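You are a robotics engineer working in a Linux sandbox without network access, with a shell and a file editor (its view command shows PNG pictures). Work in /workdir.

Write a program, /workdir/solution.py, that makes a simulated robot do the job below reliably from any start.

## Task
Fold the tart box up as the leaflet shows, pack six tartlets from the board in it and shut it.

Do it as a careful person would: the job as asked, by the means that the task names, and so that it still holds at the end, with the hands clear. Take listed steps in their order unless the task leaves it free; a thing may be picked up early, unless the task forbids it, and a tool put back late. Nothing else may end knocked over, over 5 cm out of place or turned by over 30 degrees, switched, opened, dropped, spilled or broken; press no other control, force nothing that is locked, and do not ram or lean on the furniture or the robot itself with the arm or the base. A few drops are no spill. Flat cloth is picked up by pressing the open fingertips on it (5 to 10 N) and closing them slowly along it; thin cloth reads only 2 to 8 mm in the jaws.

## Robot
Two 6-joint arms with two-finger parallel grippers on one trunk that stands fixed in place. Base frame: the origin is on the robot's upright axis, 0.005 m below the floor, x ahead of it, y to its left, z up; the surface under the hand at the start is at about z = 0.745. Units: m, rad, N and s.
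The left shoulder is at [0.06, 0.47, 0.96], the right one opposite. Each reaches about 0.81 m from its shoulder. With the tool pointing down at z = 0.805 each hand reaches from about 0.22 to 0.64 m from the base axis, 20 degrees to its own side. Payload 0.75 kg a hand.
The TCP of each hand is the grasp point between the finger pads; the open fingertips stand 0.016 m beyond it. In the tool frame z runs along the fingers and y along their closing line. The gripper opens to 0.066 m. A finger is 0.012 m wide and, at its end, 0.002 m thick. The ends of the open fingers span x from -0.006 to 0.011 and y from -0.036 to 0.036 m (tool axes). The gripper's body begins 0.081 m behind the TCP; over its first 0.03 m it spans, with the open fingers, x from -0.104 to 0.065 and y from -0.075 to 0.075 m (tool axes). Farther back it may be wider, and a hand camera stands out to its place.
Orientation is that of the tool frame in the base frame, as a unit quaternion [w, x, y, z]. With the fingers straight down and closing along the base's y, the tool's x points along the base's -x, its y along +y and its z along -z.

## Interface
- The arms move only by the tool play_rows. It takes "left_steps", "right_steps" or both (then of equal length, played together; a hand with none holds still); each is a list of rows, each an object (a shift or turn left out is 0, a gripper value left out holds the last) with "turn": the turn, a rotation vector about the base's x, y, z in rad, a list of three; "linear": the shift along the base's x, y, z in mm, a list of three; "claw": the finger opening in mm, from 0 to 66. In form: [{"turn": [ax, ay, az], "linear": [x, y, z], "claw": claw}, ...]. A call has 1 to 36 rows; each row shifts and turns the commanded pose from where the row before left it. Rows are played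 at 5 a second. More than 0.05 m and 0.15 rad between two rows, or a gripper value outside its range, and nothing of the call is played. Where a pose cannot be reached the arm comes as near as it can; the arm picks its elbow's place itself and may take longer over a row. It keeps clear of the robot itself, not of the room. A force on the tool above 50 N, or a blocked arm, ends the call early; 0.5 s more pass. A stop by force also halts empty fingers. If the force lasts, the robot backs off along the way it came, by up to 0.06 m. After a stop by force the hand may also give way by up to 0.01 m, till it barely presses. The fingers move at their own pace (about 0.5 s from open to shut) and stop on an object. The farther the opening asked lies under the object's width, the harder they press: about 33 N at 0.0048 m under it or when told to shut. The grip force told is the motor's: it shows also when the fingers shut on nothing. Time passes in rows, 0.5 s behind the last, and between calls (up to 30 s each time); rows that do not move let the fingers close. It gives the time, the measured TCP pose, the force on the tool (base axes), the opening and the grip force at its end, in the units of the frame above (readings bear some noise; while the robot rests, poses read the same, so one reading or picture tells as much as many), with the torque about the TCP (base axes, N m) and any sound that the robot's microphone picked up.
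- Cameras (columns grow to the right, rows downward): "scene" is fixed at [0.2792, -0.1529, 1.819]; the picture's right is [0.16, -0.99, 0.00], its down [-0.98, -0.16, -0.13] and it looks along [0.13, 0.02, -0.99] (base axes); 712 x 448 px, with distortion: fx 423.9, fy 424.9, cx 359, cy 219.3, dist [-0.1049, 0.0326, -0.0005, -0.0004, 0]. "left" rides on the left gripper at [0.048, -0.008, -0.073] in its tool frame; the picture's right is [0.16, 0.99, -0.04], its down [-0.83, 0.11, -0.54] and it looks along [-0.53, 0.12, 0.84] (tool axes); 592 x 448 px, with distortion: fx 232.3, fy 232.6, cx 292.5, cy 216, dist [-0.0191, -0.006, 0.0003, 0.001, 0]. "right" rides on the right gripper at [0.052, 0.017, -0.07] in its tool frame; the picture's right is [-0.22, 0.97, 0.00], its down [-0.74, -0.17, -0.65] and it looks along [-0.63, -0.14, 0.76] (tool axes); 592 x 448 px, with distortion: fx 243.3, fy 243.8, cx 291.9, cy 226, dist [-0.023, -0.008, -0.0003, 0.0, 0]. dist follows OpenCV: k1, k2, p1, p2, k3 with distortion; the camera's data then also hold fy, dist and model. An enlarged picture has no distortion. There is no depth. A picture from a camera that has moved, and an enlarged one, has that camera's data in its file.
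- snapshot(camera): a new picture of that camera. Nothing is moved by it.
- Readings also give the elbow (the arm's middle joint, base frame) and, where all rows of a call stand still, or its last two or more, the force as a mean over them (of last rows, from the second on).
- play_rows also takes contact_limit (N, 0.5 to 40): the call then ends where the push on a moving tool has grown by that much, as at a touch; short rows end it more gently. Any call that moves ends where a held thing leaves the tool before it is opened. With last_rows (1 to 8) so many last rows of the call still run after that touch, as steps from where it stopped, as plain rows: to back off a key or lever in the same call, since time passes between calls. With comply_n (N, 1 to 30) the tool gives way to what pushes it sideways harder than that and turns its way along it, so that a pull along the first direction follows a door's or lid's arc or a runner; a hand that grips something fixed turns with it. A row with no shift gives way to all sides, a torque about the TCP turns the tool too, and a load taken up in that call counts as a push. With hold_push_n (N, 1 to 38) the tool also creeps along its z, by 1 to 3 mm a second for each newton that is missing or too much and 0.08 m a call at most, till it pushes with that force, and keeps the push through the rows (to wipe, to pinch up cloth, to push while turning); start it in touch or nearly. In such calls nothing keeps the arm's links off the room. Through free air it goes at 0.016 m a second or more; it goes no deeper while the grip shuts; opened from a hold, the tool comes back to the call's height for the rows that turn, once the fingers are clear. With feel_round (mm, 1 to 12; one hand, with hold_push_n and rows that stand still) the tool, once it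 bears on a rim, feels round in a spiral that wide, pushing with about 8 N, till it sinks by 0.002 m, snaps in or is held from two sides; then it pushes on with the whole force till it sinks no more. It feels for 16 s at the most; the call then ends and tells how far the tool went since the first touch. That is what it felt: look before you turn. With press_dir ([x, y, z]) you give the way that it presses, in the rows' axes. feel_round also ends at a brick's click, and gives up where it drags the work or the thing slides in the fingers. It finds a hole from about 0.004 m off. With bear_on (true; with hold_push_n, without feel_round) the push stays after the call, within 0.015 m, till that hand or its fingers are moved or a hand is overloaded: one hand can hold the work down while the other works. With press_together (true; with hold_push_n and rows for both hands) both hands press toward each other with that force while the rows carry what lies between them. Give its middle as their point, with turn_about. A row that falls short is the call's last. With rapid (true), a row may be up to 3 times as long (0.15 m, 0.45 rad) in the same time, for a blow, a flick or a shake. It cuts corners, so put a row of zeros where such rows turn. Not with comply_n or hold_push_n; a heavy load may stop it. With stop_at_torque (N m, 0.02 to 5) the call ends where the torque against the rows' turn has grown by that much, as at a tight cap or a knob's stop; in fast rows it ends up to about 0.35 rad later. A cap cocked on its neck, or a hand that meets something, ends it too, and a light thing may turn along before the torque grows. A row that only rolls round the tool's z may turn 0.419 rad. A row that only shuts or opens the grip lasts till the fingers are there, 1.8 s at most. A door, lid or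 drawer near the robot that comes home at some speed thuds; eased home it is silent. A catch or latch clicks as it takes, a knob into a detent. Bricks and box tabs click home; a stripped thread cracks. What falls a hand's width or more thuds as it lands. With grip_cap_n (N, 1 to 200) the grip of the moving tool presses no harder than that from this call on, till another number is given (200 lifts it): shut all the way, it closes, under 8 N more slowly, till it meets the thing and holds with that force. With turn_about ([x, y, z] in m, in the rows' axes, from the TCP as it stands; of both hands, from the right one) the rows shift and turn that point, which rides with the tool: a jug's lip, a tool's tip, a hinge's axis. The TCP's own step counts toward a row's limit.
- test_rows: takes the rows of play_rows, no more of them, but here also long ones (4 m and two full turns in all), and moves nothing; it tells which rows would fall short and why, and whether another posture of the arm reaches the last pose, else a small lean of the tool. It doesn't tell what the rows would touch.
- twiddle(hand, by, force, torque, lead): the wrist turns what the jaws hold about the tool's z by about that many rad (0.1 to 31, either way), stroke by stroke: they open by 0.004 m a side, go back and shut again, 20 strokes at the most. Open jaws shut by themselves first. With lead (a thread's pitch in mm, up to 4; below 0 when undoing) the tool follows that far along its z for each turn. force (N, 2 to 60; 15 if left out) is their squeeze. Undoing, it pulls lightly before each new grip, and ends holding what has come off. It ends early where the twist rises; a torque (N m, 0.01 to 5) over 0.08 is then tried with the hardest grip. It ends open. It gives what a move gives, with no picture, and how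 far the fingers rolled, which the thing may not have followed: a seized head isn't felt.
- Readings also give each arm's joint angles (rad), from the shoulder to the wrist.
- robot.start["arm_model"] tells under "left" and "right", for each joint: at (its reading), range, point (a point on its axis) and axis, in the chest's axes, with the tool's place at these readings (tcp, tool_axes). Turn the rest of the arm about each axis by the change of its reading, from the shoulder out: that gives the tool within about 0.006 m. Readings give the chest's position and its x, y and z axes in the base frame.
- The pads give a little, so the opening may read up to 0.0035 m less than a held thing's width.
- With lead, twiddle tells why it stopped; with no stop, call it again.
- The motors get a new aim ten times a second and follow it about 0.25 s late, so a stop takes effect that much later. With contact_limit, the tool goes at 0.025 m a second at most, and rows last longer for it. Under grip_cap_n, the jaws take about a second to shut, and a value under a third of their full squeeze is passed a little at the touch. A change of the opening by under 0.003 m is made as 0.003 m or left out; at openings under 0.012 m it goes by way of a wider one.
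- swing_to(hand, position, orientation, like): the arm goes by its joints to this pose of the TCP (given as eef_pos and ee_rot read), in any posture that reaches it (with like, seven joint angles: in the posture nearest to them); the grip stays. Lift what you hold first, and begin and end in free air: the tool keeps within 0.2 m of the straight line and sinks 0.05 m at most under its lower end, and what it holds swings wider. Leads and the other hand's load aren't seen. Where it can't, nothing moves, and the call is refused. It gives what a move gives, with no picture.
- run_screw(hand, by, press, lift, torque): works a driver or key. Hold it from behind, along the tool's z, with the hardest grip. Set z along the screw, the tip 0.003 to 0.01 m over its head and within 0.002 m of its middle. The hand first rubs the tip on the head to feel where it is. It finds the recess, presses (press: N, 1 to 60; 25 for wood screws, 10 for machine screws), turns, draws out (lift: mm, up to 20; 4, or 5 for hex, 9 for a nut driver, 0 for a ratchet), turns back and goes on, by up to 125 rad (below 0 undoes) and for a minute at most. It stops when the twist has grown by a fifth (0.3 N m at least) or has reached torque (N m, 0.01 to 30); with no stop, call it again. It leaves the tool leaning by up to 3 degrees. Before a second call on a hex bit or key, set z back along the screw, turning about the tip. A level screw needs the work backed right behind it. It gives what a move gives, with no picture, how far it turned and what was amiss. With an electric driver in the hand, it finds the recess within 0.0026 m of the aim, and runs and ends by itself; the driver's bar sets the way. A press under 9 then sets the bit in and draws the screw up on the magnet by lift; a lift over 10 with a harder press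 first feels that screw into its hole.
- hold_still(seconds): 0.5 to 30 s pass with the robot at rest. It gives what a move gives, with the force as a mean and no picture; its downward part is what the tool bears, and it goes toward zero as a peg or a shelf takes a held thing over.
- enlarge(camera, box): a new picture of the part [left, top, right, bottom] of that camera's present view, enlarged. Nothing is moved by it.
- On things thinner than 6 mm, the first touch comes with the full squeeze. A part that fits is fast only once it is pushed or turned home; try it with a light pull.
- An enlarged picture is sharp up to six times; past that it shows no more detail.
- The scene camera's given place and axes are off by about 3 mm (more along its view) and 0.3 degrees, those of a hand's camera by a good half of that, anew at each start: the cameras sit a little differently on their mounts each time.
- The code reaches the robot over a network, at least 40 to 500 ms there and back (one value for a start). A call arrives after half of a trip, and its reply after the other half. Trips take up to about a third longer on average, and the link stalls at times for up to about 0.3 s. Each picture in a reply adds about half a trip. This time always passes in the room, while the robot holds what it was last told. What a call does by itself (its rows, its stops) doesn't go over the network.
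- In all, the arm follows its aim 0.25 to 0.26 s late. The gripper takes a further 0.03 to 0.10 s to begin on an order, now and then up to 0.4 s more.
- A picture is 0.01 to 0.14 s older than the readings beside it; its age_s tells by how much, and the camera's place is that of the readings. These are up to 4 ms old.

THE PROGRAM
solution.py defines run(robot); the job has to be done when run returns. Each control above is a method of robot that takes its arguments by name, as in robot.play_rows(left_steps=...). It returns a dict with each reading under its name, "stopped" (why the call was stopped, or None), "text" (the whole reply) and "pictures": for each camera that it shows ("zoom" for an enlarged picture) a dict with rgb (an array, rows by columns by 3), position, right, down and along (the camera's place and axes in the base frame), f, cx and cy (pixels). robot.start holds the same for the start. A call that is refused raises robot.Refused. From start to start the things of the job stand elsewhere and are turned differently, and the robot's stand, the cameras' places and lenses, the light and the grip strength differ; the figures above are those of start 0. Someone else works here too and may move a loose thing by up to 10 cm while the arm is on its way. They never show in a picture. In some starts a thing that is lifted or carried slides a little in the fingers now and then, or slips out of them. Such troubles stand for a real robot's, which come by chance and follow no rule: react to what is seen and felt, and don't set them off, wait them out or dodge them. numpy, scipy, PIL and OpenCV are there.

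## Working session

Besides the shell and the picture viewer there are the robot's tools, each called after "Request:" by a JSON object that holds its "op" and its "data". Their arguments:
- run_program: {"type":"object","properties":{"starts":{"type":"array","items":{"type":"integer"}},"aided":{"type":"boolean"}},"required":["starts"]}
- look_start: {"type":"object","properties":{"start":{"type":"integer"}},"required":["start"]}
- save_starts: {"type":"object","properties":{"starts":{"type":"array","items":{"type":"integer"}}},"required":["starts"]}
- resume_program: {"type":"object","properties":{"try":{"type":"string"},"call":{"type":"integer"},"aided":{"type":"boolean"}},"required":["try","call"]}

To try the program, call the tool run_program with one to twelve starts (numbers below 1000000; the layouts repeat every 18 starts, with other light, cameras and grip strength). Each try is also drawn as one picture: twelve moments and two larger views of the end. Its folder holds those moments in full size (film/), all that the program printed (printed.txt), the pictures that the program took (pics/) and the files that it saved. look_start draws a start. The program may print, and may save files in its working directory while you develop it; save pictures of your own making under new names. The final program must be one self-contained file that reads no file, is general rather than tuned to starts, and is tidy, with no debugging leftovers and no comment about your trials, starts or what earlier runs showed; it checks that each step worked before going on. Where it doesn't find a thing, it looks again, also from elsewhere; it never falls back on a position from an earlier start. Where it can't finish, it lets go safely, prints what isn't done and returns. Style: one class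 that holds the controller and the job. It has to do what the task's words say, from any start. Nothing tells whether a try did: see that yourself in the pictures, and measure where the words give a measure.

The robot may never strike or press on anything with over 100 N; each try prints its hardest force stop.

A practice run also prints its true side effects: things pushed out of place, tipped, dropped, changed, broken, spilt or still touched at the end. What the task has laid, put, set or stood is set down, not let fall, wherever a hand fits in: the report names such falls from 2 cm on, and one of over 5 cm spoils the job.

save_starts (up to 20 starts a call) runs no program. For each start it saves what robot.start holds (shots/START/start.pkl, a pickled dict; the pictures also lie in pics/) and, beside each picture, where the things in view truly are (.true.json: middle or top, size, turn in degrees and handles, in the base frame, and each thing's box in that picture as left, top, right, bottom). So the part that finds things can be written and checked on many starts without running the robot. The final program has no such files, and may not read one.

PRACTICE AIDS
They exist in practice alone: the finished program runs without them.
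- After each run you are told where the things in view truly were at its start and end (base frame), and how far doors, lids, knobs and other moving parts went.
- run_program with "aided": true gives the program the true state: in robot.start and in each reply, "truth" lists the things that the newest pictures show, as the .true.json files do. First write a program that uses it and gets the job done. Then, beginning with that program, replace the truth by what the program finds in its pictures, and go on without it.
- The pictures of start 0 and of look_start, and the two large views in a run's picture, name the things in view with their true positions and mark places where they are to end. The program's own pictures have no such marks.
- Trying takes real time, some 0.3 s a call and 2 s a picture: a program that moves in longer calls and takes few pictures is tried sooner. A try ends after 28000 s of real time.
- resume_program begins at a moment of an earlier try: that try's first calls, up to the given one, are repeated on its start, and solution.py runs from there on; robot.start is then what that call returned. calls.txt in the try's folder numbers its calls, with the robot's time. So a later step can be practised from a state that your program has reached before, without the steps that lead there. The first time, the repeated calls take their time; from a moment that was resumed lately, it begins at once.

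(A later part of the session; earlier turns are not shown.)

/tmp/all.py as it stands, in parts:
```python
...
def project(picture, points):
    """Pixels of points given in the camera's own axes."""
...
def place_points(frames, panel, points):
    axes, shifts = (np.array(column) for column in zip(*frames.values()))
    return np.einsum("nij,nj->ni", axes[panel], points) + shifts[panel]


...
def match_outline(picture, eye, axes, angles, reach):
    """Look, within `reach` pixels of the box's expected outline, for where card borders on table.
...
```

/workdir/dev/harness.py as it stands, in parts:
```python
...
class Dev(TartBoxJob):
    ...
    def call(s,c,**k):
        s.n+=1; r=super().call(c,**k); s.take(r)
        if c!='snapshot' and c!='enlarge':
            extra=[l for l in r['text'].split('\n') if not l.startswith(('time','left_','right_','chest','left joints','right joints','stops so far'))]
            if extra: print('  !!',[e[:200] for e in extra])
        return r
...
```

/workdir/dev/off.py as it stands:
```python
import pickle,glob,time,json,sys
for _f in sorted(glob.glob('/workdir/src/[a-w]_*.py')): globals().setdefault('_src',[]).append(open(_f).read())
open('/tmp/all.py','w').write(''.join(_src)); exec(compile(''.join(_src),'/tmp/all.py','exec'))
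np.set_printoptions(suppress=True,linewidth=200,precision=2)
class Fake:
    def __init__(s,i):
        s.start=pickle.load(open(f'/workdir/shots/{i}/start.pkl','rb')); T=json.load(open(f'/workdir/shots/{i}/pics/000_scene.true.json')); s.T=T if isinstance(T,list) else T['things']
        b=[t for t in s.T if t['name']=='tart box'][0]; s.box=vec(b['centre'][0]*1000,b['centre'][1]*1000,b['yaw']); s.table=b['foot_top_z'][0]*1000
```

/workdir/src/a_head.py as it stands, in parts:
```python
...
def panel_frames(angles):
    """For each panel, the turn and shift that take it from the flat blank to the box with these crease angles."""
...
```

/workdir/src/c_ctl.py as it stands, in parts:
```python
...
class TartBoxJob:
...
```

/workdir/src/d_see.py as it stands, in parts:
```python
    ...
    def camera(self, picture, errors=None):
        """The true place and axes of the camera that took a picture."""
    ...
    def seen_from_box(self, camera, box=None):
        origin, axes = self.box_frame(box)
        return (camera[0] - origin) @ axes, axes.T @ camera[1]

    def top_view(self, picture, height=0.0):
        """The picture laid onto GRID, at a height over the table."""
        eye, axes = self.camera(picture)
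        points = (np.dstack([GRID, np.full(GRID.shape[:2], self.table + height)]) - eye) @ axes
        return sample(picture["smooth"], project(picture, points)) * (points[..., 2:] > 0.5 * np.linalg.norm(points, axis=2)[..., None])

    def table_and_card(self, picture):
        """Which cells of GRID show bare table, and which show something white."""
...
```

Request:
{"op": "run_program", "data": {"starts": [3,5,8,9,11,17], "aided": true}}

```text
start 3: the program ran to its end; ended at 94 s after 38 calls; force stops 0; side effects: tart box is still touched; tart box left side is still touched; picture: runs/067_start3/film.png
truly, at the start (base frame, m): tart box middle [0.477, 0.078, 0.749], turned -29.0 degrees; tartlet middle [0.32, -0.295, 0.77], turned -119.0 degrees; tart box inside top [0.477, 0.08, 0.751], turned -29.0 degrees; tartlet middle [0.516, -0.2, 0.77], turned 80.0 degrees; tartlet middle [0.324, -0.182, 0.77], turned -155.0 degrees; tartlet middle [0.397, -0.282, 0.77], turned 29.0 degrees; tartlet middle [0.413, -0.222, 0.77], turned -170.0 degrees; tartlet middle [0.501, -0.28, 0.77], turned 15.0 degrees; tart box left front ear middle [0.317, 0.04, 0.749], turned to -0.0 degrees (shut 90.0, open 0.0); tart box wall top middle [0.409, -0.041, 0.749], turned to -0.0 degrees (shut 90.0, open 0.0); tart box front wall middle [0.422, -0.018, 0.749], turned to -0.0 degrees (shut 90.0, open 0.0); tart box inner wall middle [0.396, -0.064, 0.749], turned to 0.0 degrees (shut 90.0, open 0.0); tart box left side middle [0.372, 0.138, 0.749], turned to 0.0 degrees (shut 90.0, open 0.0); board middle [0.411, -0.25, 0.754], turned 87.0 degrees; tart box right front ear middle [0.526, -0.078, 0.749], turned to -0.0 degrees (shut 90.0, open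 0.0); tart box right side middle [0.581, 0.019, 0.749], turned to 0.0 degrees (shut 90.0, open 0.0)
truly, at the end (base frame, m): tart box middle [0.475, 0.079, 0.749], turned -30.0 degrees; tartlet middle [0.32, -0.295, 0.77], turned -119.0 degrees; tart box inside top [0.476, 0.08, 0.751], turned -30.0 degrees; tartlet middle [0.516, -0.2, 0.77], turned 80.0 degrees; tartlet middle [0.324, -0.182, 0.77], turned -155.0 degrees; tartlet middle [0.397, -0.282, 0.77], turned 29.0 degrees; tartlet middle [0.413, -0.222, 0.77], turned -170.0 degrees; tartlet middle [0.501, -0.28, 0.77], turned 15.0 degrees; tart box left side middle [0.396, 0.124, 0.772], turned to 103.5 degrees (shut 90.0, open 0.0); tart box left back ear middle [0.451, 0.219, 0.772], turned to 0.0 degrees (shut 90.0, open 0.0); tart box left front ear middle [0.34, 0.027, 0.772], turned to 0.0 degrees (shut 90.0, open 0.0); tart box back wall middle [0.53, 0.174, 0.749], turned to 0.0 degrees (shut 90.0, open 0.0); tart box front wall middle [0.42, -0.017, 0.749], turned to 0.0 degrees (shut 90.0, open 0.0); tart box wall top middle [0.406, -0.04, 0.749], turned to -0.0 degrees (shut 90.0, open 0.0); tart box inner wall middle [0.393, -0.063, 0.749], turned to -0.0 degrees (shut 90.0, open 0.0); tart box right side middle [0.579, 0.018, 0.749], turned to 0.0 degrees (shut 90.0, open 0.0)
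truly, parts that move: tart box left front ear turns from 90 (shut) to 0 (open) degrees: -0 at the start, -0 to -0 on the way, 0 at the end; tart box wall top turns from 90 (shut) to 0 (open) degrees: -0 at the start, -0 to -0 on the way, -0 at the end; tart box front wall turns from 90 (shut) to 0 (open) degrees: -0 at the start, -0 to -0 on the way, 0 at the end; tart box inner wall turns from 90 (shut) to 0 (open) degrees: 0 at the start, 0 to 0 on the way, -0 at the end; tart box left side turns from 90 (shut) to 0 (open) degrees: 0 at the start, 0 to 104.5 on the way, 103.5 at the end; tart box right front ear turns from 90 (shut) to 0 (open) degrees: -0 at the start, -0 to -0 on the way, -0 at the end; tart box right side turns from 90 (shut) to 0 (open) degrees: 0 at the start, 0 to 0 on the way, 0 at the end; tart box left lid wing turns from 90 (shut) to 0 (open) degrees: 0 at the start, 0 to 0 on the way, 0 at the end

start 5: the program ran to its end; ended at 108 s after 40 calls; force stops 0; side effects: none; picture: runs/067_start5/film.png
truly, at the start (base frame, m): tart box middle [0.286, 0.109, 0.734], turned -36.0 degrees; tartlet middle [0.385, -0.242, 0.755], turned 152.0 degrees; tart box inside top [0.287, 0.111, 0.736], turned -36.0 degrees; tartlet middle [0.428, -0.147, 0.755], turned -44.0 degrees; tartlet middle [0.32, -0.139, 0.755], turned -173.0 degrees; tartlet middle [0.399, -0.319, 0.755], turned 9.0 degrees; tartlet middle [0.307, -0.242, 0.755], turned 176.0 degrees; tartlet middle [0.319, -0.306, 0.755], turned 71.0 degrees; tart box right side middle [0.383, 0.039, 0.734], turned to 0.0 degrees (shut 90.0, open 0.0); tart box right front ear middle [0.316, -0.052, 0.734], turned to -0.0 degrees (shut 90.0, open 0.0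); tart box front wall middle [0.221, 0.02, 0.734], turned to -0.0 degrees (shut 90.0, open 0.0); tart box right back ear middle [0.447, 0.127, 0.734], turned to 0.0 degrees (shut 90.0, open 0.0); tart box wall top middle [0.205, -0.001, 0.734], turned to -0.0 degrees (shut 90.0, open 0.0); tart box inner wall middle [0.189, -0.023, 0.734], turned to 0.0 degrees (shut 90.0, open 0.0); tart box back wall middle [0.351, 0.198, 0.734], turned to -0.0 degrees (shut 90.0, open 0.0); board middle [0.358, -0.232, 0.739], turned -8.0 degrees
truly, at the end (base frame, m): tart box middle [0.285, 0.111, 0.734], turned -35.0 degrees; tartlet middle [0.385, -0.242, 0.755], turned 152.0 degrees; tart box inside top [0.286, 0.112, 0.736], turned -35.0 degrees; tartlet middle [0.428, -0.147, 0.755], turned -44.0 degrees; tartlet middle [0.32, -0.139, 0.755], turned -173.0 degrees; tartlet middle [0.399, -0.319, 0.755], turned 9.0 degrees; tartlet middle [0.307, -0.242, 0.755], turned 176.0 degrees; tartlet middle [0.319, -0.306, 0.755], turned 71.0 degrees; tart box right side middle [0.374, 0.047, 0.754], turned to 57.9 degrees (shut 90.0, open 0.0); tart box right back ear middle [0.437, 0.137, 0.754], turned to 0.0 degrees (shut 90.0, open 0.0); tart box right front ear middle [0.308, -0.044, 0.754], turned to 0.0 degrees (shut 90.0, open 0.0); tart box back wall middle [0.349, 0.2, 0.734], turned to 0.1 degrees (shut 90.0, open 0.0); box leaflet middle [0.616, -0.035, 0.865], turned -93.0 degrees; tart box right lid wing middle [0.501, 0.224, 0.734], turned to 0.0 degrees (shut 90.0, open 0.0); tart box front wall middle [0.221, 0.021, 0.734], turned to 0.4 degrees (shut 90.0, open 0.0); tart box wall top middle [0.205, -0.001, 0.734], turned to -0.0 degrees (shut 90.0, open 0.0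)
truly, parts that move: tart box right side turns from 90 (shut) to 0 (open) degrees: 0 at the start, 0 to 112.5 on the way, 57.9 at the end; tart box right front ear turns from 90 (shut) to 0 (open) degrees: -0 at the start, -0 to -0 on the way, 0 at the end; tart box front wall turns from 90 (shut) to 0 (open) degrees: -0 at the start, -0 to 0.4 on the way, 0.4 at the end; tart box right back ear turns from 90 (shut) to 0 (open) degrees: 0 at the start, 0 to 0 on the way, 0 at the end; tart box wall top turns from 90 (shut) to 0 (open) degrees: -0 at the start, -0 to -0 on the way, -0 at the end; tart box inner wall turns from 90 (shut) to 0 (open) degrees: 0 at the start, 0 to 0 on the way, 0 at the end; tart box back wall turns from 90 (shut) to 0 (open) degrees: -0 at the start, -0 to 0.2 on the way, 0.1 at the end; tart box left lid wing turns from 90 (shut) to 0 (open) degrees: 0 at the start, 0 to 0 on the way, 0 at the end

start 8: the program ran to its end; ended at 102 s after 40 calls; force stops 0; side effects: none; picture: runs/067_start8/film.png
truly, at the start (base frame, m): tart box middle [0.432, 0.131, 0.743], turned -31.0 degrees; tartlet middle [0.398, -0.192, 0.764], turned -142.0 degrees; tart box inside top [0.433, 0.133, 0.745], turned -31.0 degrees; tartlet middle [0.302, -0.162, 0.764], turned -137.0 degrees; tartlet middle [0.36, -0.121, 0.764], turned 39.0 degrees; tartlet middle [0.413, -0.266, 0.764], turned 39.0 degrees; tartlet middle [0.333, -0.33, 0.764], turned -170.0 degrees; tartlet middle [0.29, -0.223, 0.764], turned -8.0 degrees; board middle [0.354, -0.221, 0.748], turned -161.0 degrees; tart box left front ear middle [0.271, 0.096, 0.743], turned to -0.0 degrees (shut 90.0, open 0.0); tart box wall top middle [0.362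, 0.014, 0.743], turned to -0.0 degrees (shut 90.0, open 0.0); tart box inner wall middle [0.348, -0.009, 0.743], turned to 0.0 degrees (shut 90.0, open 0.0); tart box front wall middle [0.376, 0.037, 0.743], turned to -0.0 degrees (shut 90.0, open 0.0); tart box left side middle [0.329, 0.193, 0.743], turned to 0.0 degrees (shut 90.0, open 0.0); tart box right front ear middle [0.478, -0.027, 0.743], turned to -0.0 degrees (shut 90.0, open 0.0); tart box right side middle [0.535, 0.07, 0.743], turned to 0.0 degrees (shut 90.0, open 0.0)
truly, at the end (base frame, m): tart box middle [0.438, 0.126, 0.743], turned -31.0 degrees; tartlet middle [0.398, -0.192, 0.764], turned -142.0 degrees; tart box inside top [0.439, 0.128, 0.745], turned -31.0 degrees; tartlet middle [0.302, -0.162, 0.764], turned -137.0 degrees; tartlet middle [0.36, -0.121, 0.764], turned 39.0 degrees; tartlet middle [0.413, -0.266, 0.764], turned 39.0 degrees; tartlet middle [0.333, -0.33, 0.764], turned -170.0 degrees; tartlet middle [0.29, -0.223, 0.764], turned -8.0 degrees; tart box left side middle [0.344, 0.183, 0.763], turned to 56.7 degrees (shut 90.0, open 0.0); tart box left back ear middle [0.4, 0.277, 0.763], turned to 0.0 degrees (shut 90.0, open 0.0); tart box left front ear middle [0.286, 0.086, 0.763], turned to 0.0 degrees (shut 90.0, open 0.0); tart box front wall middle [0.381, 0.032, 0.743], turned to 0.0 degrees (shut 90.0, open 0.0); tart box back wall middle [0.495, 0.221, 0.743], turned to -0.0 degrees (shut 90.0, open 0.0); tart box wall top middle [0.367, 0.009, 0.743], turned to -0.0 degrees (shut 90.0, open 0.0); tart box inner wall middle [0.353, -0.014, 0.743], turned to -0.0 degrees (shut 90.0, open 0.0); tart box left lid wing middle [0.456, 0.37, 0.743], turned to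 0.0 degrees (shut 90.0, open 0.0)
truly, parts that move: tart box left front ear turns from 90 (shut) to 0 (open) degrees: -0 at the start, -0 to -0 on the way, 0 at the end; tart box wall top turns from 90 (shut) to 0 (open) degrees: -0 at the start, -0 to -0 on the way, -0 at the end; tart box inner wall turns from 90 (shut) to 0 (open) degrees: 0 at the start, 0 to 0 on the way, -0 at the end; tart box front wall turns from 90 (shut) to 0 (open) degrees: -0 at the start, -0 to -0 on the way, 0 at the end; tart box left side turns from 90 (shut) to 0 (open) degrees: 0 at the start, 0 to 107.1 on the way, 56.7 at the end; tart box right front ear turns from 90 (shut) to 0 (open) degrees: -0 at the start, -0 to -0 on the way, -0 at the end; tart box right side turns from 90 (shut) to 0 (open) degrees: 0 at the start, 0 to 0 on the way, 0 at the end; tart box left lid wing turns from 90 (shut) to 0 (open) degrees: 0 at the start, 0 to 0 on the way, 0 at the end

start 9: the program ran to its end; ended at 112 s after 40 calls; force stops 0; side effects: none; picture: runs/067_start9/film.png
truly, at the start (base frame, m): tart box middle [0.326, 0.29, 0.748], turned 47.0 degrees; tartlet middle [0.468, -0.172, 0.77], turned -65.0 degrees; tart box inside top [0.325, 0.291, 0.75], turned 47.0 degrees; tartlet middle [0.392, -0.136, 0.77], turned -102.0 degrees; tartlet middle [0.35, 0.015, 0.77], turned 51.0 degrees; tartlet middle [0.444, 0.023, 0.77], turned 145.0 degrees; tartlet middle [0.36, -0.053, 0.77], turned -118.0 degrees; tartlet middle [0.455, -0.051, 0.77], turned -67.0 degrees; tart box front wall middle [0.407, 0.214, 0.748], turned to -0.0 degrees (shut 90.0, open 0.0); tart box wall top middle [0.427, 0.196, 0.748], turned to -0.0 degrees (shut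 90.0, open 0.0); tart box inner wall middle [0.446, 0.178, 0.748], turned to 0.0 degrees (shut 90.0, open 0.0); tart box left front ear middle [0.327, 0.125, 0.748], turned to -0.0 degrees (shut 90.0, open 0.0); board middle [0.42, -0.068, 0.753], turned -177.0 degrees; tart box left side middle [0.245, 0.201, 0.748], turned to 0.0 degrees (shut 90.0, open 0.0); tart box right front ear middle [0.491, 0.301, 0.748], turned to -0.0 degrees (shut 90.0, open 0.0); tart box right side middle [0.408, 0.378, 0.748], turned to 0.0 degrees (shut 90.0, open 0.0)
truly, at the end (base frame, m): tart box middle [0.327, 0.291, 0.748], turned 48.0 degrees; tartlet middle [0.468, -0.172, 0.77], turned -65.0 degrees; tart box inside top [0.325, 0.292, 0.75], turned 48.0 degrees; tartlet middle [0.392, -0.136, 0.77], turned -102.0 degrees; tartlet middle [0.35, 0.015, 0.77], turned 51.0 degrees; tartlet middle [0.444, 0.023, 0.77], turned 145.0 degrees; tartlet middle [0.36, -0.053, 0.77], turned -118.0 degrees; tartlet middle [0.455, -0.051, 0.77], turned -67.0 degrees; tart box right side middle [0.399, 0.371, 0.769], turned to 62.6 degrees (shut 90.0, open 0.0); tart box right front ear middle [0.482, 0.295, 0.769], turned to 0.0 degrees (shut 90.0, open 0.0); tart box right back ear middle [0.318, 0.445, 0.769], turned to 0.0 degrees (shut 90.0, open 0.0); tart box front wall middle [0.408, 0.217, 0.748], turned to 0.0 degrees (shut 90.0, open 0.0); tart box back wall middle [0.245, 0.365, 0.748], turned to 0.0 degrees (shut 90.0, open 0.0); tart box wall top middle [0.428, 0.199, 0.748], turned to -0.0 degrees (shut 90.0, open 0.0); box leaflet middle [0.65, 0.335, 0.88], turned -64.0 degrees; tart box inner wall middle [0.448, 0.181, 0.748], turned to -0.0 degrees (shut 90.0,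 open 0.0)
truly, parts that move: tart box front wall turns from 90 (shut) to 0 (open) degrees: -0 at the start, -0 to -0 on the way, 0 at the end; tart box wall top turns from 90 (shut) to 0 (open) degrees: -0 at the start, -0 to -0 on the way, -0 at the end; tart box inner wall turns from 90 (shut) to 0 (open) degrees: 0 at the start, 0 to 0 on the way, -0 at the end; tart box left front ear turns from 90 (shut) to 0 (open) degrees: -0 at the start, -0 to -0 on the way, -0 at the end; tart box left side turns from 90 (shut) to 0 (open) degrees: 0 at the start, 0 to 0 on the way, 0 at the end; tart box right front ear turns from 90 (shut) to 0 (open) degrees: -0 at the start, -0 to -0 on the way, 0 at the end; tart box right side turns from 90 (shut) to 0 (open) degrees: 0 at the start, 0 to 116.7 on the way, 62.6 at the end; tart box right lid wing turns from 90 (shut) to 0 (open) degrees: 0 at the start, 0 to 0 on the way, 0 at the end

start 11: the program ran to its end; ended at 100 s after 41 calls; force stops 0; side effects: none; picture: runs/067_start11/film.png
truly, at the start (base frame, m): tart box middle [0.281, 0.369, 0.748], turned 6.0 degrees; tartlet middle [0.422, 0.06, 0.77], turned 175.0 degrees; tart box inside top [0.281, 0.371, 0.75], turned 6.0 degrees; tartlet middle [0.357, 0.06, 0.77], turned -124.0 degrees; tartlet middle [0.434, -0.024, 0.77], turned -164.0 degrees; tartlet middle [0.526, -0.032, 0.77], turned 154.0 degrees; tartlet middle [0.492, 0.055, 0.77], turned -32.0 degrees; tartlet middle [0.365, -0.023, 0.77], turned -73.0 degrees; box leaflet middle [0.6, 0.385, 0.88], turned -87.0 degrees; board middle [0.432, 0.008, 0.753], turned -88.0 degrees; tart box right side middle [0.4, 0.381, 0.748], turned to 0.0 degrees (shut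 90.0, open 0.0); tart box right back ear middle [0.389, 0.491, 0.748], turned to 0.0 degrees (shut 90.0, open 0.0); tart box right front ear middle [0.411, 0.27, 0.748], turned to -0.0 degrees (shut 90.0, open 0.0); tart box back wall middle [0.27, 0.479, 0.748], turned to -0.0 degrees (shut 90.0, open 0.0); tart box right lid wing middle [0.368, 0.598, 0.748], turned to 0.0 degrees (shut 90.0, open 0.0); tart box front wall middle [0.292, 0.26, 0.748], turned to -0.0 degrees (shut 90.0, open 0.0)
truly, at the end (base frame, m): tart box middle [0.279, 0.369, 0.748], turned 7.0 degrees; tartlet middle [0.422, 0.06, 0.77], turned 175.0 degrees; tart box inside top [0.279, 0.371, 0.75], turned 7.0 degrees; tartlet middle [0.357, 0.06, 0.77], turned -124.0 degrees; tartlet middle [0.434, -0.024, 0.77], turned -164.0 degrees; tartlet middle [0.526, -0.032, 0.77], turned 154.0 degrees; tartlet middle [0.492, 0.055, 0.77], turned -32.0 degrees; tartlet middle [0.365, -0.023, 0.77], turned -73.0 degrees; tart box right side middle [0.388, 0.382, 0.768], turned to 56.1 degrees (shut 90.0, open 0.0); tart box right front ear middle [0.401, 0.27, 0.768], turned to 0.0 degrees (shut 90.0, open 0.0); tart box right back ear middle [0.375, 0.491, 0.768], turned to 0.0 degrees (shut 90.0, open 0.0); box leaflet middle [0.6, 0.385, 0.88], turned -87.0 degrees; tart box front wall middle [0.291, 0.259, 0.748], turned to 0.1 degrees (shut 90.0, open 0.0); tart box back wall middle [0.266, 0.479, 0.748], turned to 0.0 degrees (shut 90.0, open 0.0); tart box wall top middle [0.295, 0.233, 0.748], turned to -0.0 degrees (shut 90.0, open 0.0); tart box inner wall middle [0.298, 0.207, 0.749], turned to -0.0 degrees (shut 90.0, open 0.0)
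truly, parts that move: tart box right side turns from 90 (shut) to 0 (open) degrees: 0 at the start, 0 to 109.8 on the way, 56.1 at the end; tart box right back ear turns from 90 (shut) to 0 (open) degrees: 0 at the start, 0 to 0 on the way, 0 at the end; tart box right front ear turns from 90 (shut) to 0 (open) degrees: -0 at the start, -0 to -0 on the way, 0 at the end; tart box back wall turns from 90 (shut) to 0 (open) degrees: -0 at the start, -0 to -0 on the way, 0 at the end; tart box right lid wing turns from 90 (shut) to 0 (open) degrees: 0 at the start, 0 to 0 on the way, 0 at the end; tart box front wall turns from 90 (shut) to 0 (open) degrees: -0 at the start, -0 to 0.1 on the way, 0.1 at the end; tart box lid turns from 90 (shut) to 0 (open) degrees: 0 at the start, 0 to 0 on the way, 0 at the end; tart box lid flap turns from 90 (shut) to 0 (open) degrees: 0 at the start, 0 to 0 on the way, 0 at the end

start 17: the program ran to its end; ended at 111 s after 40 calls; force stops 0; side effects: none; picture: runs/067_start17/film.png
truly, at the start (base frame, m): tart box middle [0.432, 0.257, 0.732], turned 14.0 degrees; tartlet middle [0.551, 0.006, 0.753], turned -65.0 degrees; tart box inside top [0.431, 0.258, 0.734], turned 14.0 degrees; tartlet middle [0.366, -0.059, 0.753], turned -174.0 degrees; tartlet middle [0.399, -0.138, 0.753], turned -171.0 degrees; tartlet middle [0.558, -0.094, 0.753], turned 148.0 degrees; tartlet middle [0.477, -0.106, 0.753], turned -106.0 degrees; tartlet middle [0.448, -0.043, 0.753], turned 5.0 degrees; tart box left front ear middle [0.343, 0.118, 0.732], turned to -0.0 degrees (shut 90.0, open 0.0); tart box left side middle [0.315, 0.227, 0.732], turned to 0.0 degrees (shut 90.0, open 0.0); tart box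 front wall middle [0.459, 0.15, 0.732], turned to -0.0 degrees (shut 90.0, open 0.0); tart box wall top middle [0.466, 0.124, 0.732], turned to -0.0 degrees (shut 90.0, open 0.0); tart box inner wall middle [0.472, 0.098, 0.732], turned to 0.0 degrees (shut 90.0, open 0.0); tart box left back ear middle [0.289, 0.333, 0.732], turned to 0.0 degrees (shut 90.0, open 0.0); tart box back wall middle [0.405, 0.363, 0.732], turned to -0.0 degrees (shut 90.0, open 0.0); board middle [0.474, -0.059, 0.737], turned -71.0 degrees
truly, at the end (base frame, m): tart box middle [0.433, 0.256, 0.732], turned 14.0 degrees; tartlet middle [0.551, 0.006, 0.753], turned -65.0 degrees; tart box inside top [0.432, 0.258, 0.734], turned 14.0 degrees; tartlet middle [0.366, -0.059, 0.753], turned -174.0 degrees; tartlet middle [0.399, -0.138, 0.753], turned -171.0 degrees; tartlet middle [0.558, -0.094, 0.753], turned 148.0 degrees; tartlet middle [0.477, -0.106, 0.753], turned -106.0 degrees; tartlet middle [0.448, -0.043, 0.753], turned 5.0 degrees; tart box left side middle [0.327, 0.23, 0.752], turned to 58.8 degrees (shut 90.0, open 0.0); tart box left back ear middle [0.301, 0.336, 0.752], turned to 0.0 degrees (shut 90.0, open 0.0); tart box left front ear middle [0.354, 0.121, 0.752], turned to 0.0 degrees (shut 90.0, open 0.0); tart box back wall middle [0.406, 0.363, 0.732], turned to 0.0 degrees (shut 90.0, open 0.0); tart box front wall middle [0.459, 0.149, 0.732], turned to 0.0 degrees (shut 90.0, open 0.0); tart box wall top middle [0.466, 0.123, 0.732], turned to 0.0 degrees (shut 90.0, open 0.0); tart box inner wall middle [0.472, 0.097, 0.732], turned to 0.0 degrees (shut 90.0, open 0.0); tart box left lid wing middle [0.273, 0.441, 0.732], turned to 0.0 degrees (shut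 90.0, open 0.0)
truly, parts that move: tart box left front ear turns from 90 (shut) to 0 (open) degrees: -0 at the start, -0 to -0 on the way, 0 at the end; tart box left side turns from 90 (shut) to 0 (open) degrees: 0 at the start, 0 to 111.1 on the way, 58.8 at the end; tart box front wall turns from 90 (shut) to 0 (open) degrees: -0 at the start, -0 to -0 on the way, 0 at the end; tart box wall top turns from 90 (shut) to 0 (open) degrees: -0 at the start, -0 to -0 on the way, 0 at the end; tart box inner wall turns from 90 (shut) to 0 (open) degrees: 0 at the start, 0 to 0 on the way, 0 at the end; tart box left back ear turns from 90 (shut) to 0 (open) degrees: 0 at the start, 0 to 0 on the way, 0 at the end; tart box back wall turns from 90 (shut) to 0 (open) degrees: -0 at the start, -0 to -0 on the way, 0 at the end; tart box left lid wing turns from 90 (shut) to 0 (open) degrees: 0 at the start, 0 to 0 on the way, 0 at the end
```

```bash
cd /workdir; for d in runs/067*; do echo $d; cat $d/out.txt | grep -v "== mark"; done
```

```text
runs/067_start11
  !! ['head pan, tilt: [0.077, 0.949]']
  !! ['head pan, tilt: [0.077, 0.949]']
  !! ['head pan, tilt: [0.077, 0.949]']
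blank [281.7 371.3   6. ] 746.0 208 1
[0.7 2.3 0. ]
  !! ['head pan, tilt: [0.077, 0.949]']
  !! ['head pan, tilt: [0.077, 0.949]']
  !! ['head pan, tilt: [0.077, 0.949]']
  !! ['head pan, tilt: [0.077, 0.949]']
  !! ['head pan, tilt: [0.077, 0.949]']
  !! ['head pan, tilt: [0.077, 0.949]']
  !! ['head pan, tilt: [0.077, 0.949]']
  !! ['head pan, tilt: [0.077, 0.949]']
left [ 1.  -0.  -0.5 -2.2  2.5  5.   5.3  1.3 -2.9  0.1  1.8  1.   0.1  0.   0. ] 1145 59
22 look (0 0 0)  196/0 
[(15, -12, 0), (1000, 0, 0)]
  !! ['head pan, tilt: [0.077, 0.949]']
25 look (-0 0 -0) rs~0 301/2 
  !! ['head pan, tilt: [0.077, 0.949]']
  !! ['head pan, tilt: [0.077, 0.949]']
  !! ['head pan, tilt: [0.077, 0.949]']
  !! ['head pan, tilt: [0.077, 0.949]']
29 pry: L(82.2 -0.6 2.8)(144.2 -0.5 0.6) F(12 -3 28) g60.0/15 
  !! ['head pan, tilt: [0.077, 0.949]']
30 pry: L(81.3 -1.2 3.3)(130.9 -1.2 32.9) F(10 -2 28) g55.8/15 rs=43
  !! ['head pan, tilt: [0.077, 0.949]']
31 pry: L(81.5 -0.4 2.8)(148.6 -1.3 2.3) F(-1 1 31) g65.1/0 rs=21
  !! ['head pan, tilt: [0.077, 0.949]']
32 pry: L(85.8 -1.0 2.8)(144.4 -1.3 0.4) F(5 1 31) g56.7/10 box=(2 -0 0)
  !! ['head pan, tilt: [0.077, 0.949]']
33 pry: L(82.4 -1.4 3.1)(117.8 -1.6 33.1) F(7 1 33) g44.4/9 box=0 rs=76
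  !! ['head pan, tilt: [0.077, 0.949]']
34 pry: L(83.2 -1.1 3.1)(150.3 -1.8 3.4) F(1 -1 28) g65.1/0 rs=37
  !! ['head pan, tilt: [0.077, 0.949]']
35 pry: L(83.7 -1.3 2.9)(133.3 -1.5 0.7) F(2 -0 31) g47.7/10 
  !! ['head pan, tilt: [0.077, 0.949]']
36 pry: L(82.3 -1.8 3.1)(100.1 -2.2 17.2) F(8 -5 25) g20.7/0 rs=110
  !! ['head pan, tilt: [0.077, 0.949]']
37 pry: L(81.6 -1.5 3.7)(132.6 -1.6 44.9) F(4 -1 10) g63.6/0 box=(-2 0 1) rs=56
  !! ['head pan, tilt: [0.077, 0.949]']
38 lift_off: L(82.1 -1.3 60.8)(149.8 -1.6 60.8) F(-2 -0 -5) g65.7/0 
  !! ['head pan, tilt: [0.077, 0.949]']
41 look (-2 -0 1) rs~59 265/3 box=0
runs/067_start17
blank [432.7 246.2  14.4] 727.9 293 0
[  0.7 -10.8   0.4]
left [ -0.5   0.1  -0.1   2.5   1.1   5.    3.8 -13.   -2.5  -1.3   1.5  -0.8  -0.2   0.2   0. ] 1301 40
22 look (-0 0 -0)  321/0 
[(9, 0, 0), (3, 0, 0)]
25 look (-0 0 -0) ls~1 464/0 
28 pry: L(-80.8 1.3 3.5)(-142.9 1.4 1.0) F(-9 8 38) g60.2/16 
29 pry: L(-80.2 1.3 3.6)(-130.2 1.6 33.5) F(-12 6 37) g56.3/15 ls=44
30 pry: L(-81.0 1.1 3.6)(-148.9 1.2 3.7) F(2 -2 25) g65.9/0 ls=21
31 pry: L(-80.8 1.1 3.6)(-137.8 1.2 0.9) F(-2 1 23) g55.0/10 
32 pry: L(-80.0 0.9 3.9)(-115.5 1.1 34.0) F(-10 6 34) g44.5/10 ls=79
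33 pry: L(-80.7 0.6 3.6)(-148.3 0.6 3.7) F(0 -3 23) g65.6/0 ls=39
34 pry: L(-80.8 1.0 3.5)(-129.2 0.9 1.2) F(-1 -1 25) g46.4/10 
35 pry: L(-81.9 1.5 3.9)(-99.4 1.5 18.1) F(-5 1 32) g20.5/0 ls=111
36 pry: L(-81.8 1.4 4.1)(-132.4 1.4 45.6) F(3 -1 24) g63.4/0 ls=59
37 lift_off: L(-79.7 -1.3 60.7)(-147.6 -1.3 60.6) F(-0 1 -4) g65.9/0 
40 look (1 -1 -0) ls~62 466/7 
runs/067_start3
blank [482.2  77.1 -29.6] 745.3 348 2
[ 5.2 -0.9 -0.6]
left [ 0.4 -0.  -0.3 -1.2 -0.7 -1.7  2.   1.7 -4.8  2.8 -0.8 -1.1  0.1 -0.5 -0. ] 1612 59
23 look (0 0 0)  348/3 
[(1000, 0, 0), (141, -24, 0)]
26 look (-0 0 0) ls~7 472/4 
29 pry: L(-80.1 0.3 3.5)(-144.4 0.4 1.0) F(-15 1 32) g62.3/15 
30 pry: L(-78.6 0.4 3.8)(-129.9 0.7 34.4) F(-7 1 34) g57.7/15 ls=45
31 pry: L(-79.8 0.6 3.3)(-147.3 1.6 3.1) F(4 0 25) g65.5/0 ls=22
32 pry: L(-81.6 0.4 3.6)(-141.2 1.0 1.0) F(-2 0 24) g57.7/9 box=(-2 -0 -1)
33 pry: L(-80.3 1.1 3.8)(-118.8 1.3 32.8) F(-14 1 34) g46.2/11 ls=78
34 pry: L(-81.6 0.9 3.6)(-148.7 1.9 3.7) F(2 -0 26) g65.1/0 ls=38
35 pry: L(-81.7 0.5 3.6)(-133.0 0.9 1.2) F(-4 -0 23) g49.3/9 
36 pry: L(-80.7 1.2 3.8)(-104.2 1.1 20.5) F(-7 -2 28) g26.9/0 box=(-2 -1 -1) ls=104
  !! ['left hand out of reach, approached as far as the arm can: row 1 (row 1: joint 2 at its end (1 is at the shoulder); short by 0.006 m and 0.035 rad)']
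38 pry: L(-80.6 1.2 3.8)(-105.1 1.0 21.6) F(3 -0 8) g28.3/0 box=(-2 -0 -1)
TROUBLE an arm fell short ['run', 'exp', 'raise_flap', 'pry', 'move', 'move']
runs/067_start5
blank [285.5 112.3 -35.8] 735.5 247 2
[-0.5  3.3  0.2]
left [ -1.1   0.1  -1.1   3.8  -1.6  -1.2 -13.6   1.6  -1.6   2.8   0.3  -1.3  -0.   -0.   -0. ] 1199 13
22 look (0 0 -0)  245/2 
[(21, -12, 0.27), (1000, 0, 0)]
25 look (0 -0 0) rs~-1 296/10 
28 pry: L(82.3 47.1 5.7)(144.9 47.2 3.9) F(12 -2 27) g60.6/16 
29 pry: L(81.3 47.4 6.3)(130.9 47.1 36.0) F(10 -2 36) g55.8/15 rs=42
30 pry: L(82.0 46.7 5.6)(149.3 45.4 6.0) F(-8 2 35) g65.4/0 rs=20
31 pry: L(86.0 46.5 5.7)(142.8 45.9 3.8) F(-4 2 34) g54.9/10 box=(3 0 -0)
32 pry: L(82.5 46.7 6.5)(118.5 46.2 36.8) F(12 -1 30) g45.0/11 box=0 rs=76
33 pry: L(82.0 45.7 5.5)(149.4 44.6 6.1) F(-7 1 35) g65.4/0 rs=38
34 pry: L(84.5 45.9 5.9)(132.3 45.5 3.9) F(-1 2 35) g45.9/10 box=(2 -1 1) rs=39
35 pry: L(83.3 45.8 6.0)(100.3 45.9 19.7) F(11 -2 27) g19.8/0 rs=112
36 pry: L(82.0 45.5 5.9)(131.9 45.4 46.7) F(-0 -1 24) g62.4/0 box=0 rs=58
37 lift_off: L(79.6 45.0 57.9)(147.6 45.4 57.9) F(-0 -0 -4) g66.0/0 box=(-2 1 1)
40 look (-1 0 1) rs~62 276/9 box=0
runs/067_start8
blank [435.6 129.9 -31.2] 731.1 347 3
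[ 3.6 -1.1 -0.2]
left [ -0.6   0.1  -0.3   1.2   2.   -0.6   8.3   0.2 -12.7   0.7   0.8  -1.4  -0.   -0.1  -0. ] 1279 46
22 look (0 0 -0)  327/3 
[(1000, 0, 0), (11, -12, 0)]
25 look (-0 0 -0) ls~4 486/2 
28 pry: L(-79.7 1.1 2.7)(-143.7 1.5 0.1) F(-12 1 32) g62.1/17 
29 pry: L(-78.7 1.4 2.3)(-129.8 1.7 32.6) F(-13 1 35) g57.4/15 ls=45
30 pry: L(-81.0 1.2 2.8)(-148.7 1.5 3.1) F(2 0 22) g65.7/0 ls=22
31 pry: L(-81.0 1.5 2.8)(-138.5 1.7 0.0) F(-0 1 20) g55.6/10 ls=21
32 pry: L(-80.0 1.5 2.6)(-116.2 1.6 32.6) F(-8 0 33) g45.0/12 ls=78
33 pry: L(-87.0 2.2 2.7)(-152.4 2.6 3.8) F(-4 0 31) g63.4/0 box=(4 -0 0) ls=38
34 pry: L(-85.0 1.5 2.9)(-127.4 1.7 0.8) F(-1 0 18) g40.4/0 box=(7 -1 0)
35 pry: L(-84.9 1.7 2.3)(-100.8 1.5 15.3) F(-2 1 29) g18.6/0 box=(6 -1 0) ls=107
36 pry: L(-84.8 1.4 2.6)(-134.1 0.9 43.7) F(2 -0 23) g62.2/0 box=(7 -1 0) ls=57
37 lift_off: L(-77.9 0.2 61.3)(-145.9 0.0 60.7) F(1 1 -4) g66.0/0 box=(8 -1 0)
40 look (8 -1 -0) ls~59 440/14 box=0
runs/067_start9
blank [326.7 286.6  47.3] 744.6 221 0
[ 0.7 -3.4  0.3]
left [ 0.9  0.1 -0.2 -2.5  2.7  5.4  7.7 -1.8 -2.5 -2.1  1.1  0.6 -0.2  0.1  0. ] 726 48
22 look (0 0 -0)  221/0 
[(9, 0, 0), (15, 0, 0.27)]
25 look (-0 -0 -0) rs~-0 315/5 
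28 pry: L(80.2 -0.0 2.3)(145.0 0.1 -0.4) F(8 -3 32) g62.8/15 
29 pry: L(79.3 -0.2 2.3)(130.7 -0.3 33.3) F(7 -0 37) g58.0/15 rs=45
30 pry: L(80.1 -0.1 2.3)(147.7 -0.3 1.9) F(-0 3 31) g65.6/0 rs=22
31 pry: L(82.6 0.0 2.0)(145.3 -0.1 -0.6) F(5 2 30) g60.8/10 box=(4 -1 1)
32 pry: L(81.7 0.1 2.9)(117.3 -0.3 32.8) F(8 -1 31) g44.4/11 box=(3 -2 1) rs=82
33 pry: L(82.1 0.3 2.2)(149.7 0.1 2.1) F(-0 4 31) g65.6/0 box=(2 -1 1) rs=41
34 pry: L(82.1 0.3 2.0)(131.7 0.6 -0.6) F(2 4 41) g47.6/10 
35 pry: L(81.8 0.4 2.6)(98.5 -0.1 16.2) F(4 -3 29) g19.6/0 rs=117
36 pry: L(81.4 0.3 2.7)(131.9 -0.5 43.4) F(2 -7 18) g62.8/0 rs=63
37 lift_off: L(80.2 -2.2 59.9)(147.8 -2.5 59.6) F(-1 -0 -4) g65.6/0 box=0
40 look (2 1 1) rs~66 294/7 
```

```bash
cd /workdir
sed -i "s/'stops so far'))/'stops so far','head pan'))/" dev/harness.py
cat > dev/ov.py <<'P'
exec(open('/workdir/dev/off.py').read())
def pic(e):
    p=dict(e['pic']); p['rgb']=cv2.imdecode(e['png'],1); p['smooth']=cv2.GaussianBlur(p['rgb'].astype(np.float32),(0,0),.7); return p
def job(e,start=0):
    j=TartBoxJob(Fake(start%18)); j.__dict__.update(pickle.loads(pickle.dumps(e['state']))); return j,pic(e)
def draw(j,p,k=1):
    o=cv2.resize(p['rgb'],None,fx=k,fy=k,interpolation=cv2.INTER_CUBIC); eye,ax=j.seen_from_box(j.camera(p)); m=match_outline(p,eye,ax,j.angles,5)
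    if m:
        P=project(p,(place_points(panel_frames(j.angles),m['panel'],m['flat'])-eye)@ax)
        for u,v in zip(P,m['pixel']): cv2.circle(o,tuple(np.round((v+.5)*k-.5).astype(int).tolist()),1,(0,0,255),-1); cv2.circle(o,tuple(np.round((u+.5)*k-.5).astype(int).tolist()),1,(255,0,0),-1)
    return o
def logs(run): return {e['n']:e for e in pickle.load(open(glob.glob(f'/workdir/runs/{run}/log.pkl')[0],'rb'))}
def sheet(tiles,cols,k=1,out='/tmp/m.png'):
    h=max(t.shape[0] for t in tiles); w=max(t.shape[1] for t in tiles); im=np.zeros((-(-len(tiles)//cols)*h,cols*w,3),np.uint8)
    for i,t in enumerate(tiles): im[i//cols*h:i//cols*h+t.shape[0],i%cols*w:i%cols*w+t.shape[1]]=t
    cv2.imwrite(out,cv2.resize(im[...,::-1],None,fx=k,fy=k,interpolation=cv2.INTER_AREA if k<1 else cv2.INTER_CUBIC))
P
cat > /tmp/t1.py <<'P'
exec(open('/workdir/dev/ov.py').read())
T=[]
for r in ['066_start4']+['067_start%d'%i for i in (3,5,8,9,11,17)]:
    L=logs(r); ks=sorted(L); j,p=job(L[ks[2]]); p=pic(L[ks[0]])
    v=j.top_view(p).clip(0,255).astype(np.uint8); t,c=j.table_and_card(p); m=np.zeros_like(v); m[t]=(0,160,0); m[c]=255
    T+=[v[::-1,::-1],m[::-1,::-1]]
sheet(T,4,0.9)
P
python3 /tmp/t1.py
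```

```text
(no output)
```

View /tmp/m.png

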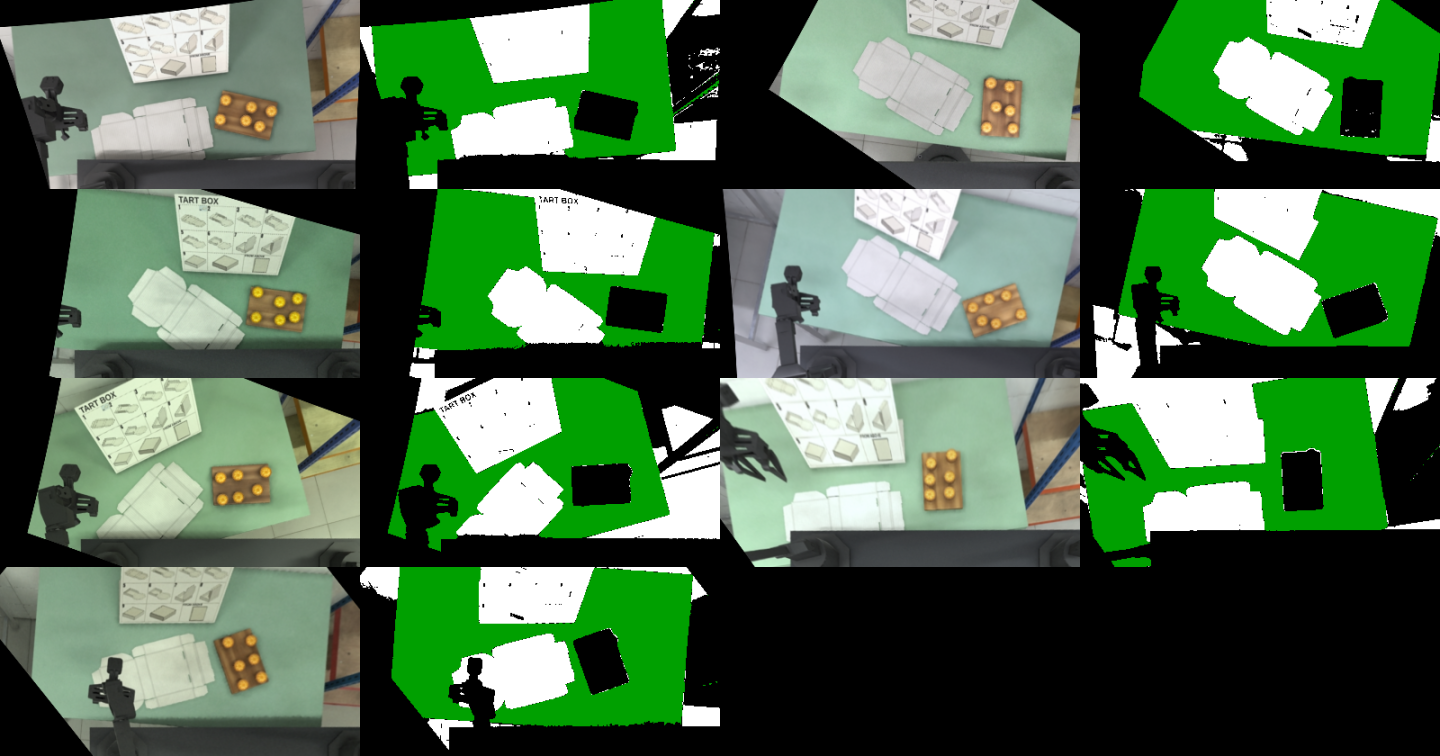

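```bash
cd /workdir && cat > /tmp/t2.py <<'P'
exec(open('/workdir/dev/ov.py').read())
T=[]
for i in range(18):
    F=Fake(i); p=F.start['pictures']['scene']; b=[t for t in F.T if t['name']=='board'][0]['box']; c=((b[0]+b[2])//2,(b[1]+b[3])//2)
    T.append(cv2.getRectSubPix(p['rgb'],(150,150),c))
sheet(T,6,1,'/tmp/a.png'); a=cv2.imread('/tmp/a.png'); z=cv2.imread('runs/001_start0/pics/001_zoom.png'); r=cv2.imread('start0/pics/000_right.png')
cv2.imwrite('/tmp/m.png',np.hstack([a[:448],r]))
P
python3 /tmp/t2.py
```

```text
Traceback (most recent call last):
  File "/tmp/t2.py", line 4, in <module>
    F=Fake(i); p=F.start['pictures']['scene']; b=[t for t in F.T if t['name']=='board'][0]['box']; c=((b[0]+b[2])//2,(b[1]+b[3])//2)
                                                 ~~~~~~~~~~~~~~~~~~~~~~~~~~~~~~~~~~~~~~^^^
IndexError: list index out of range
```

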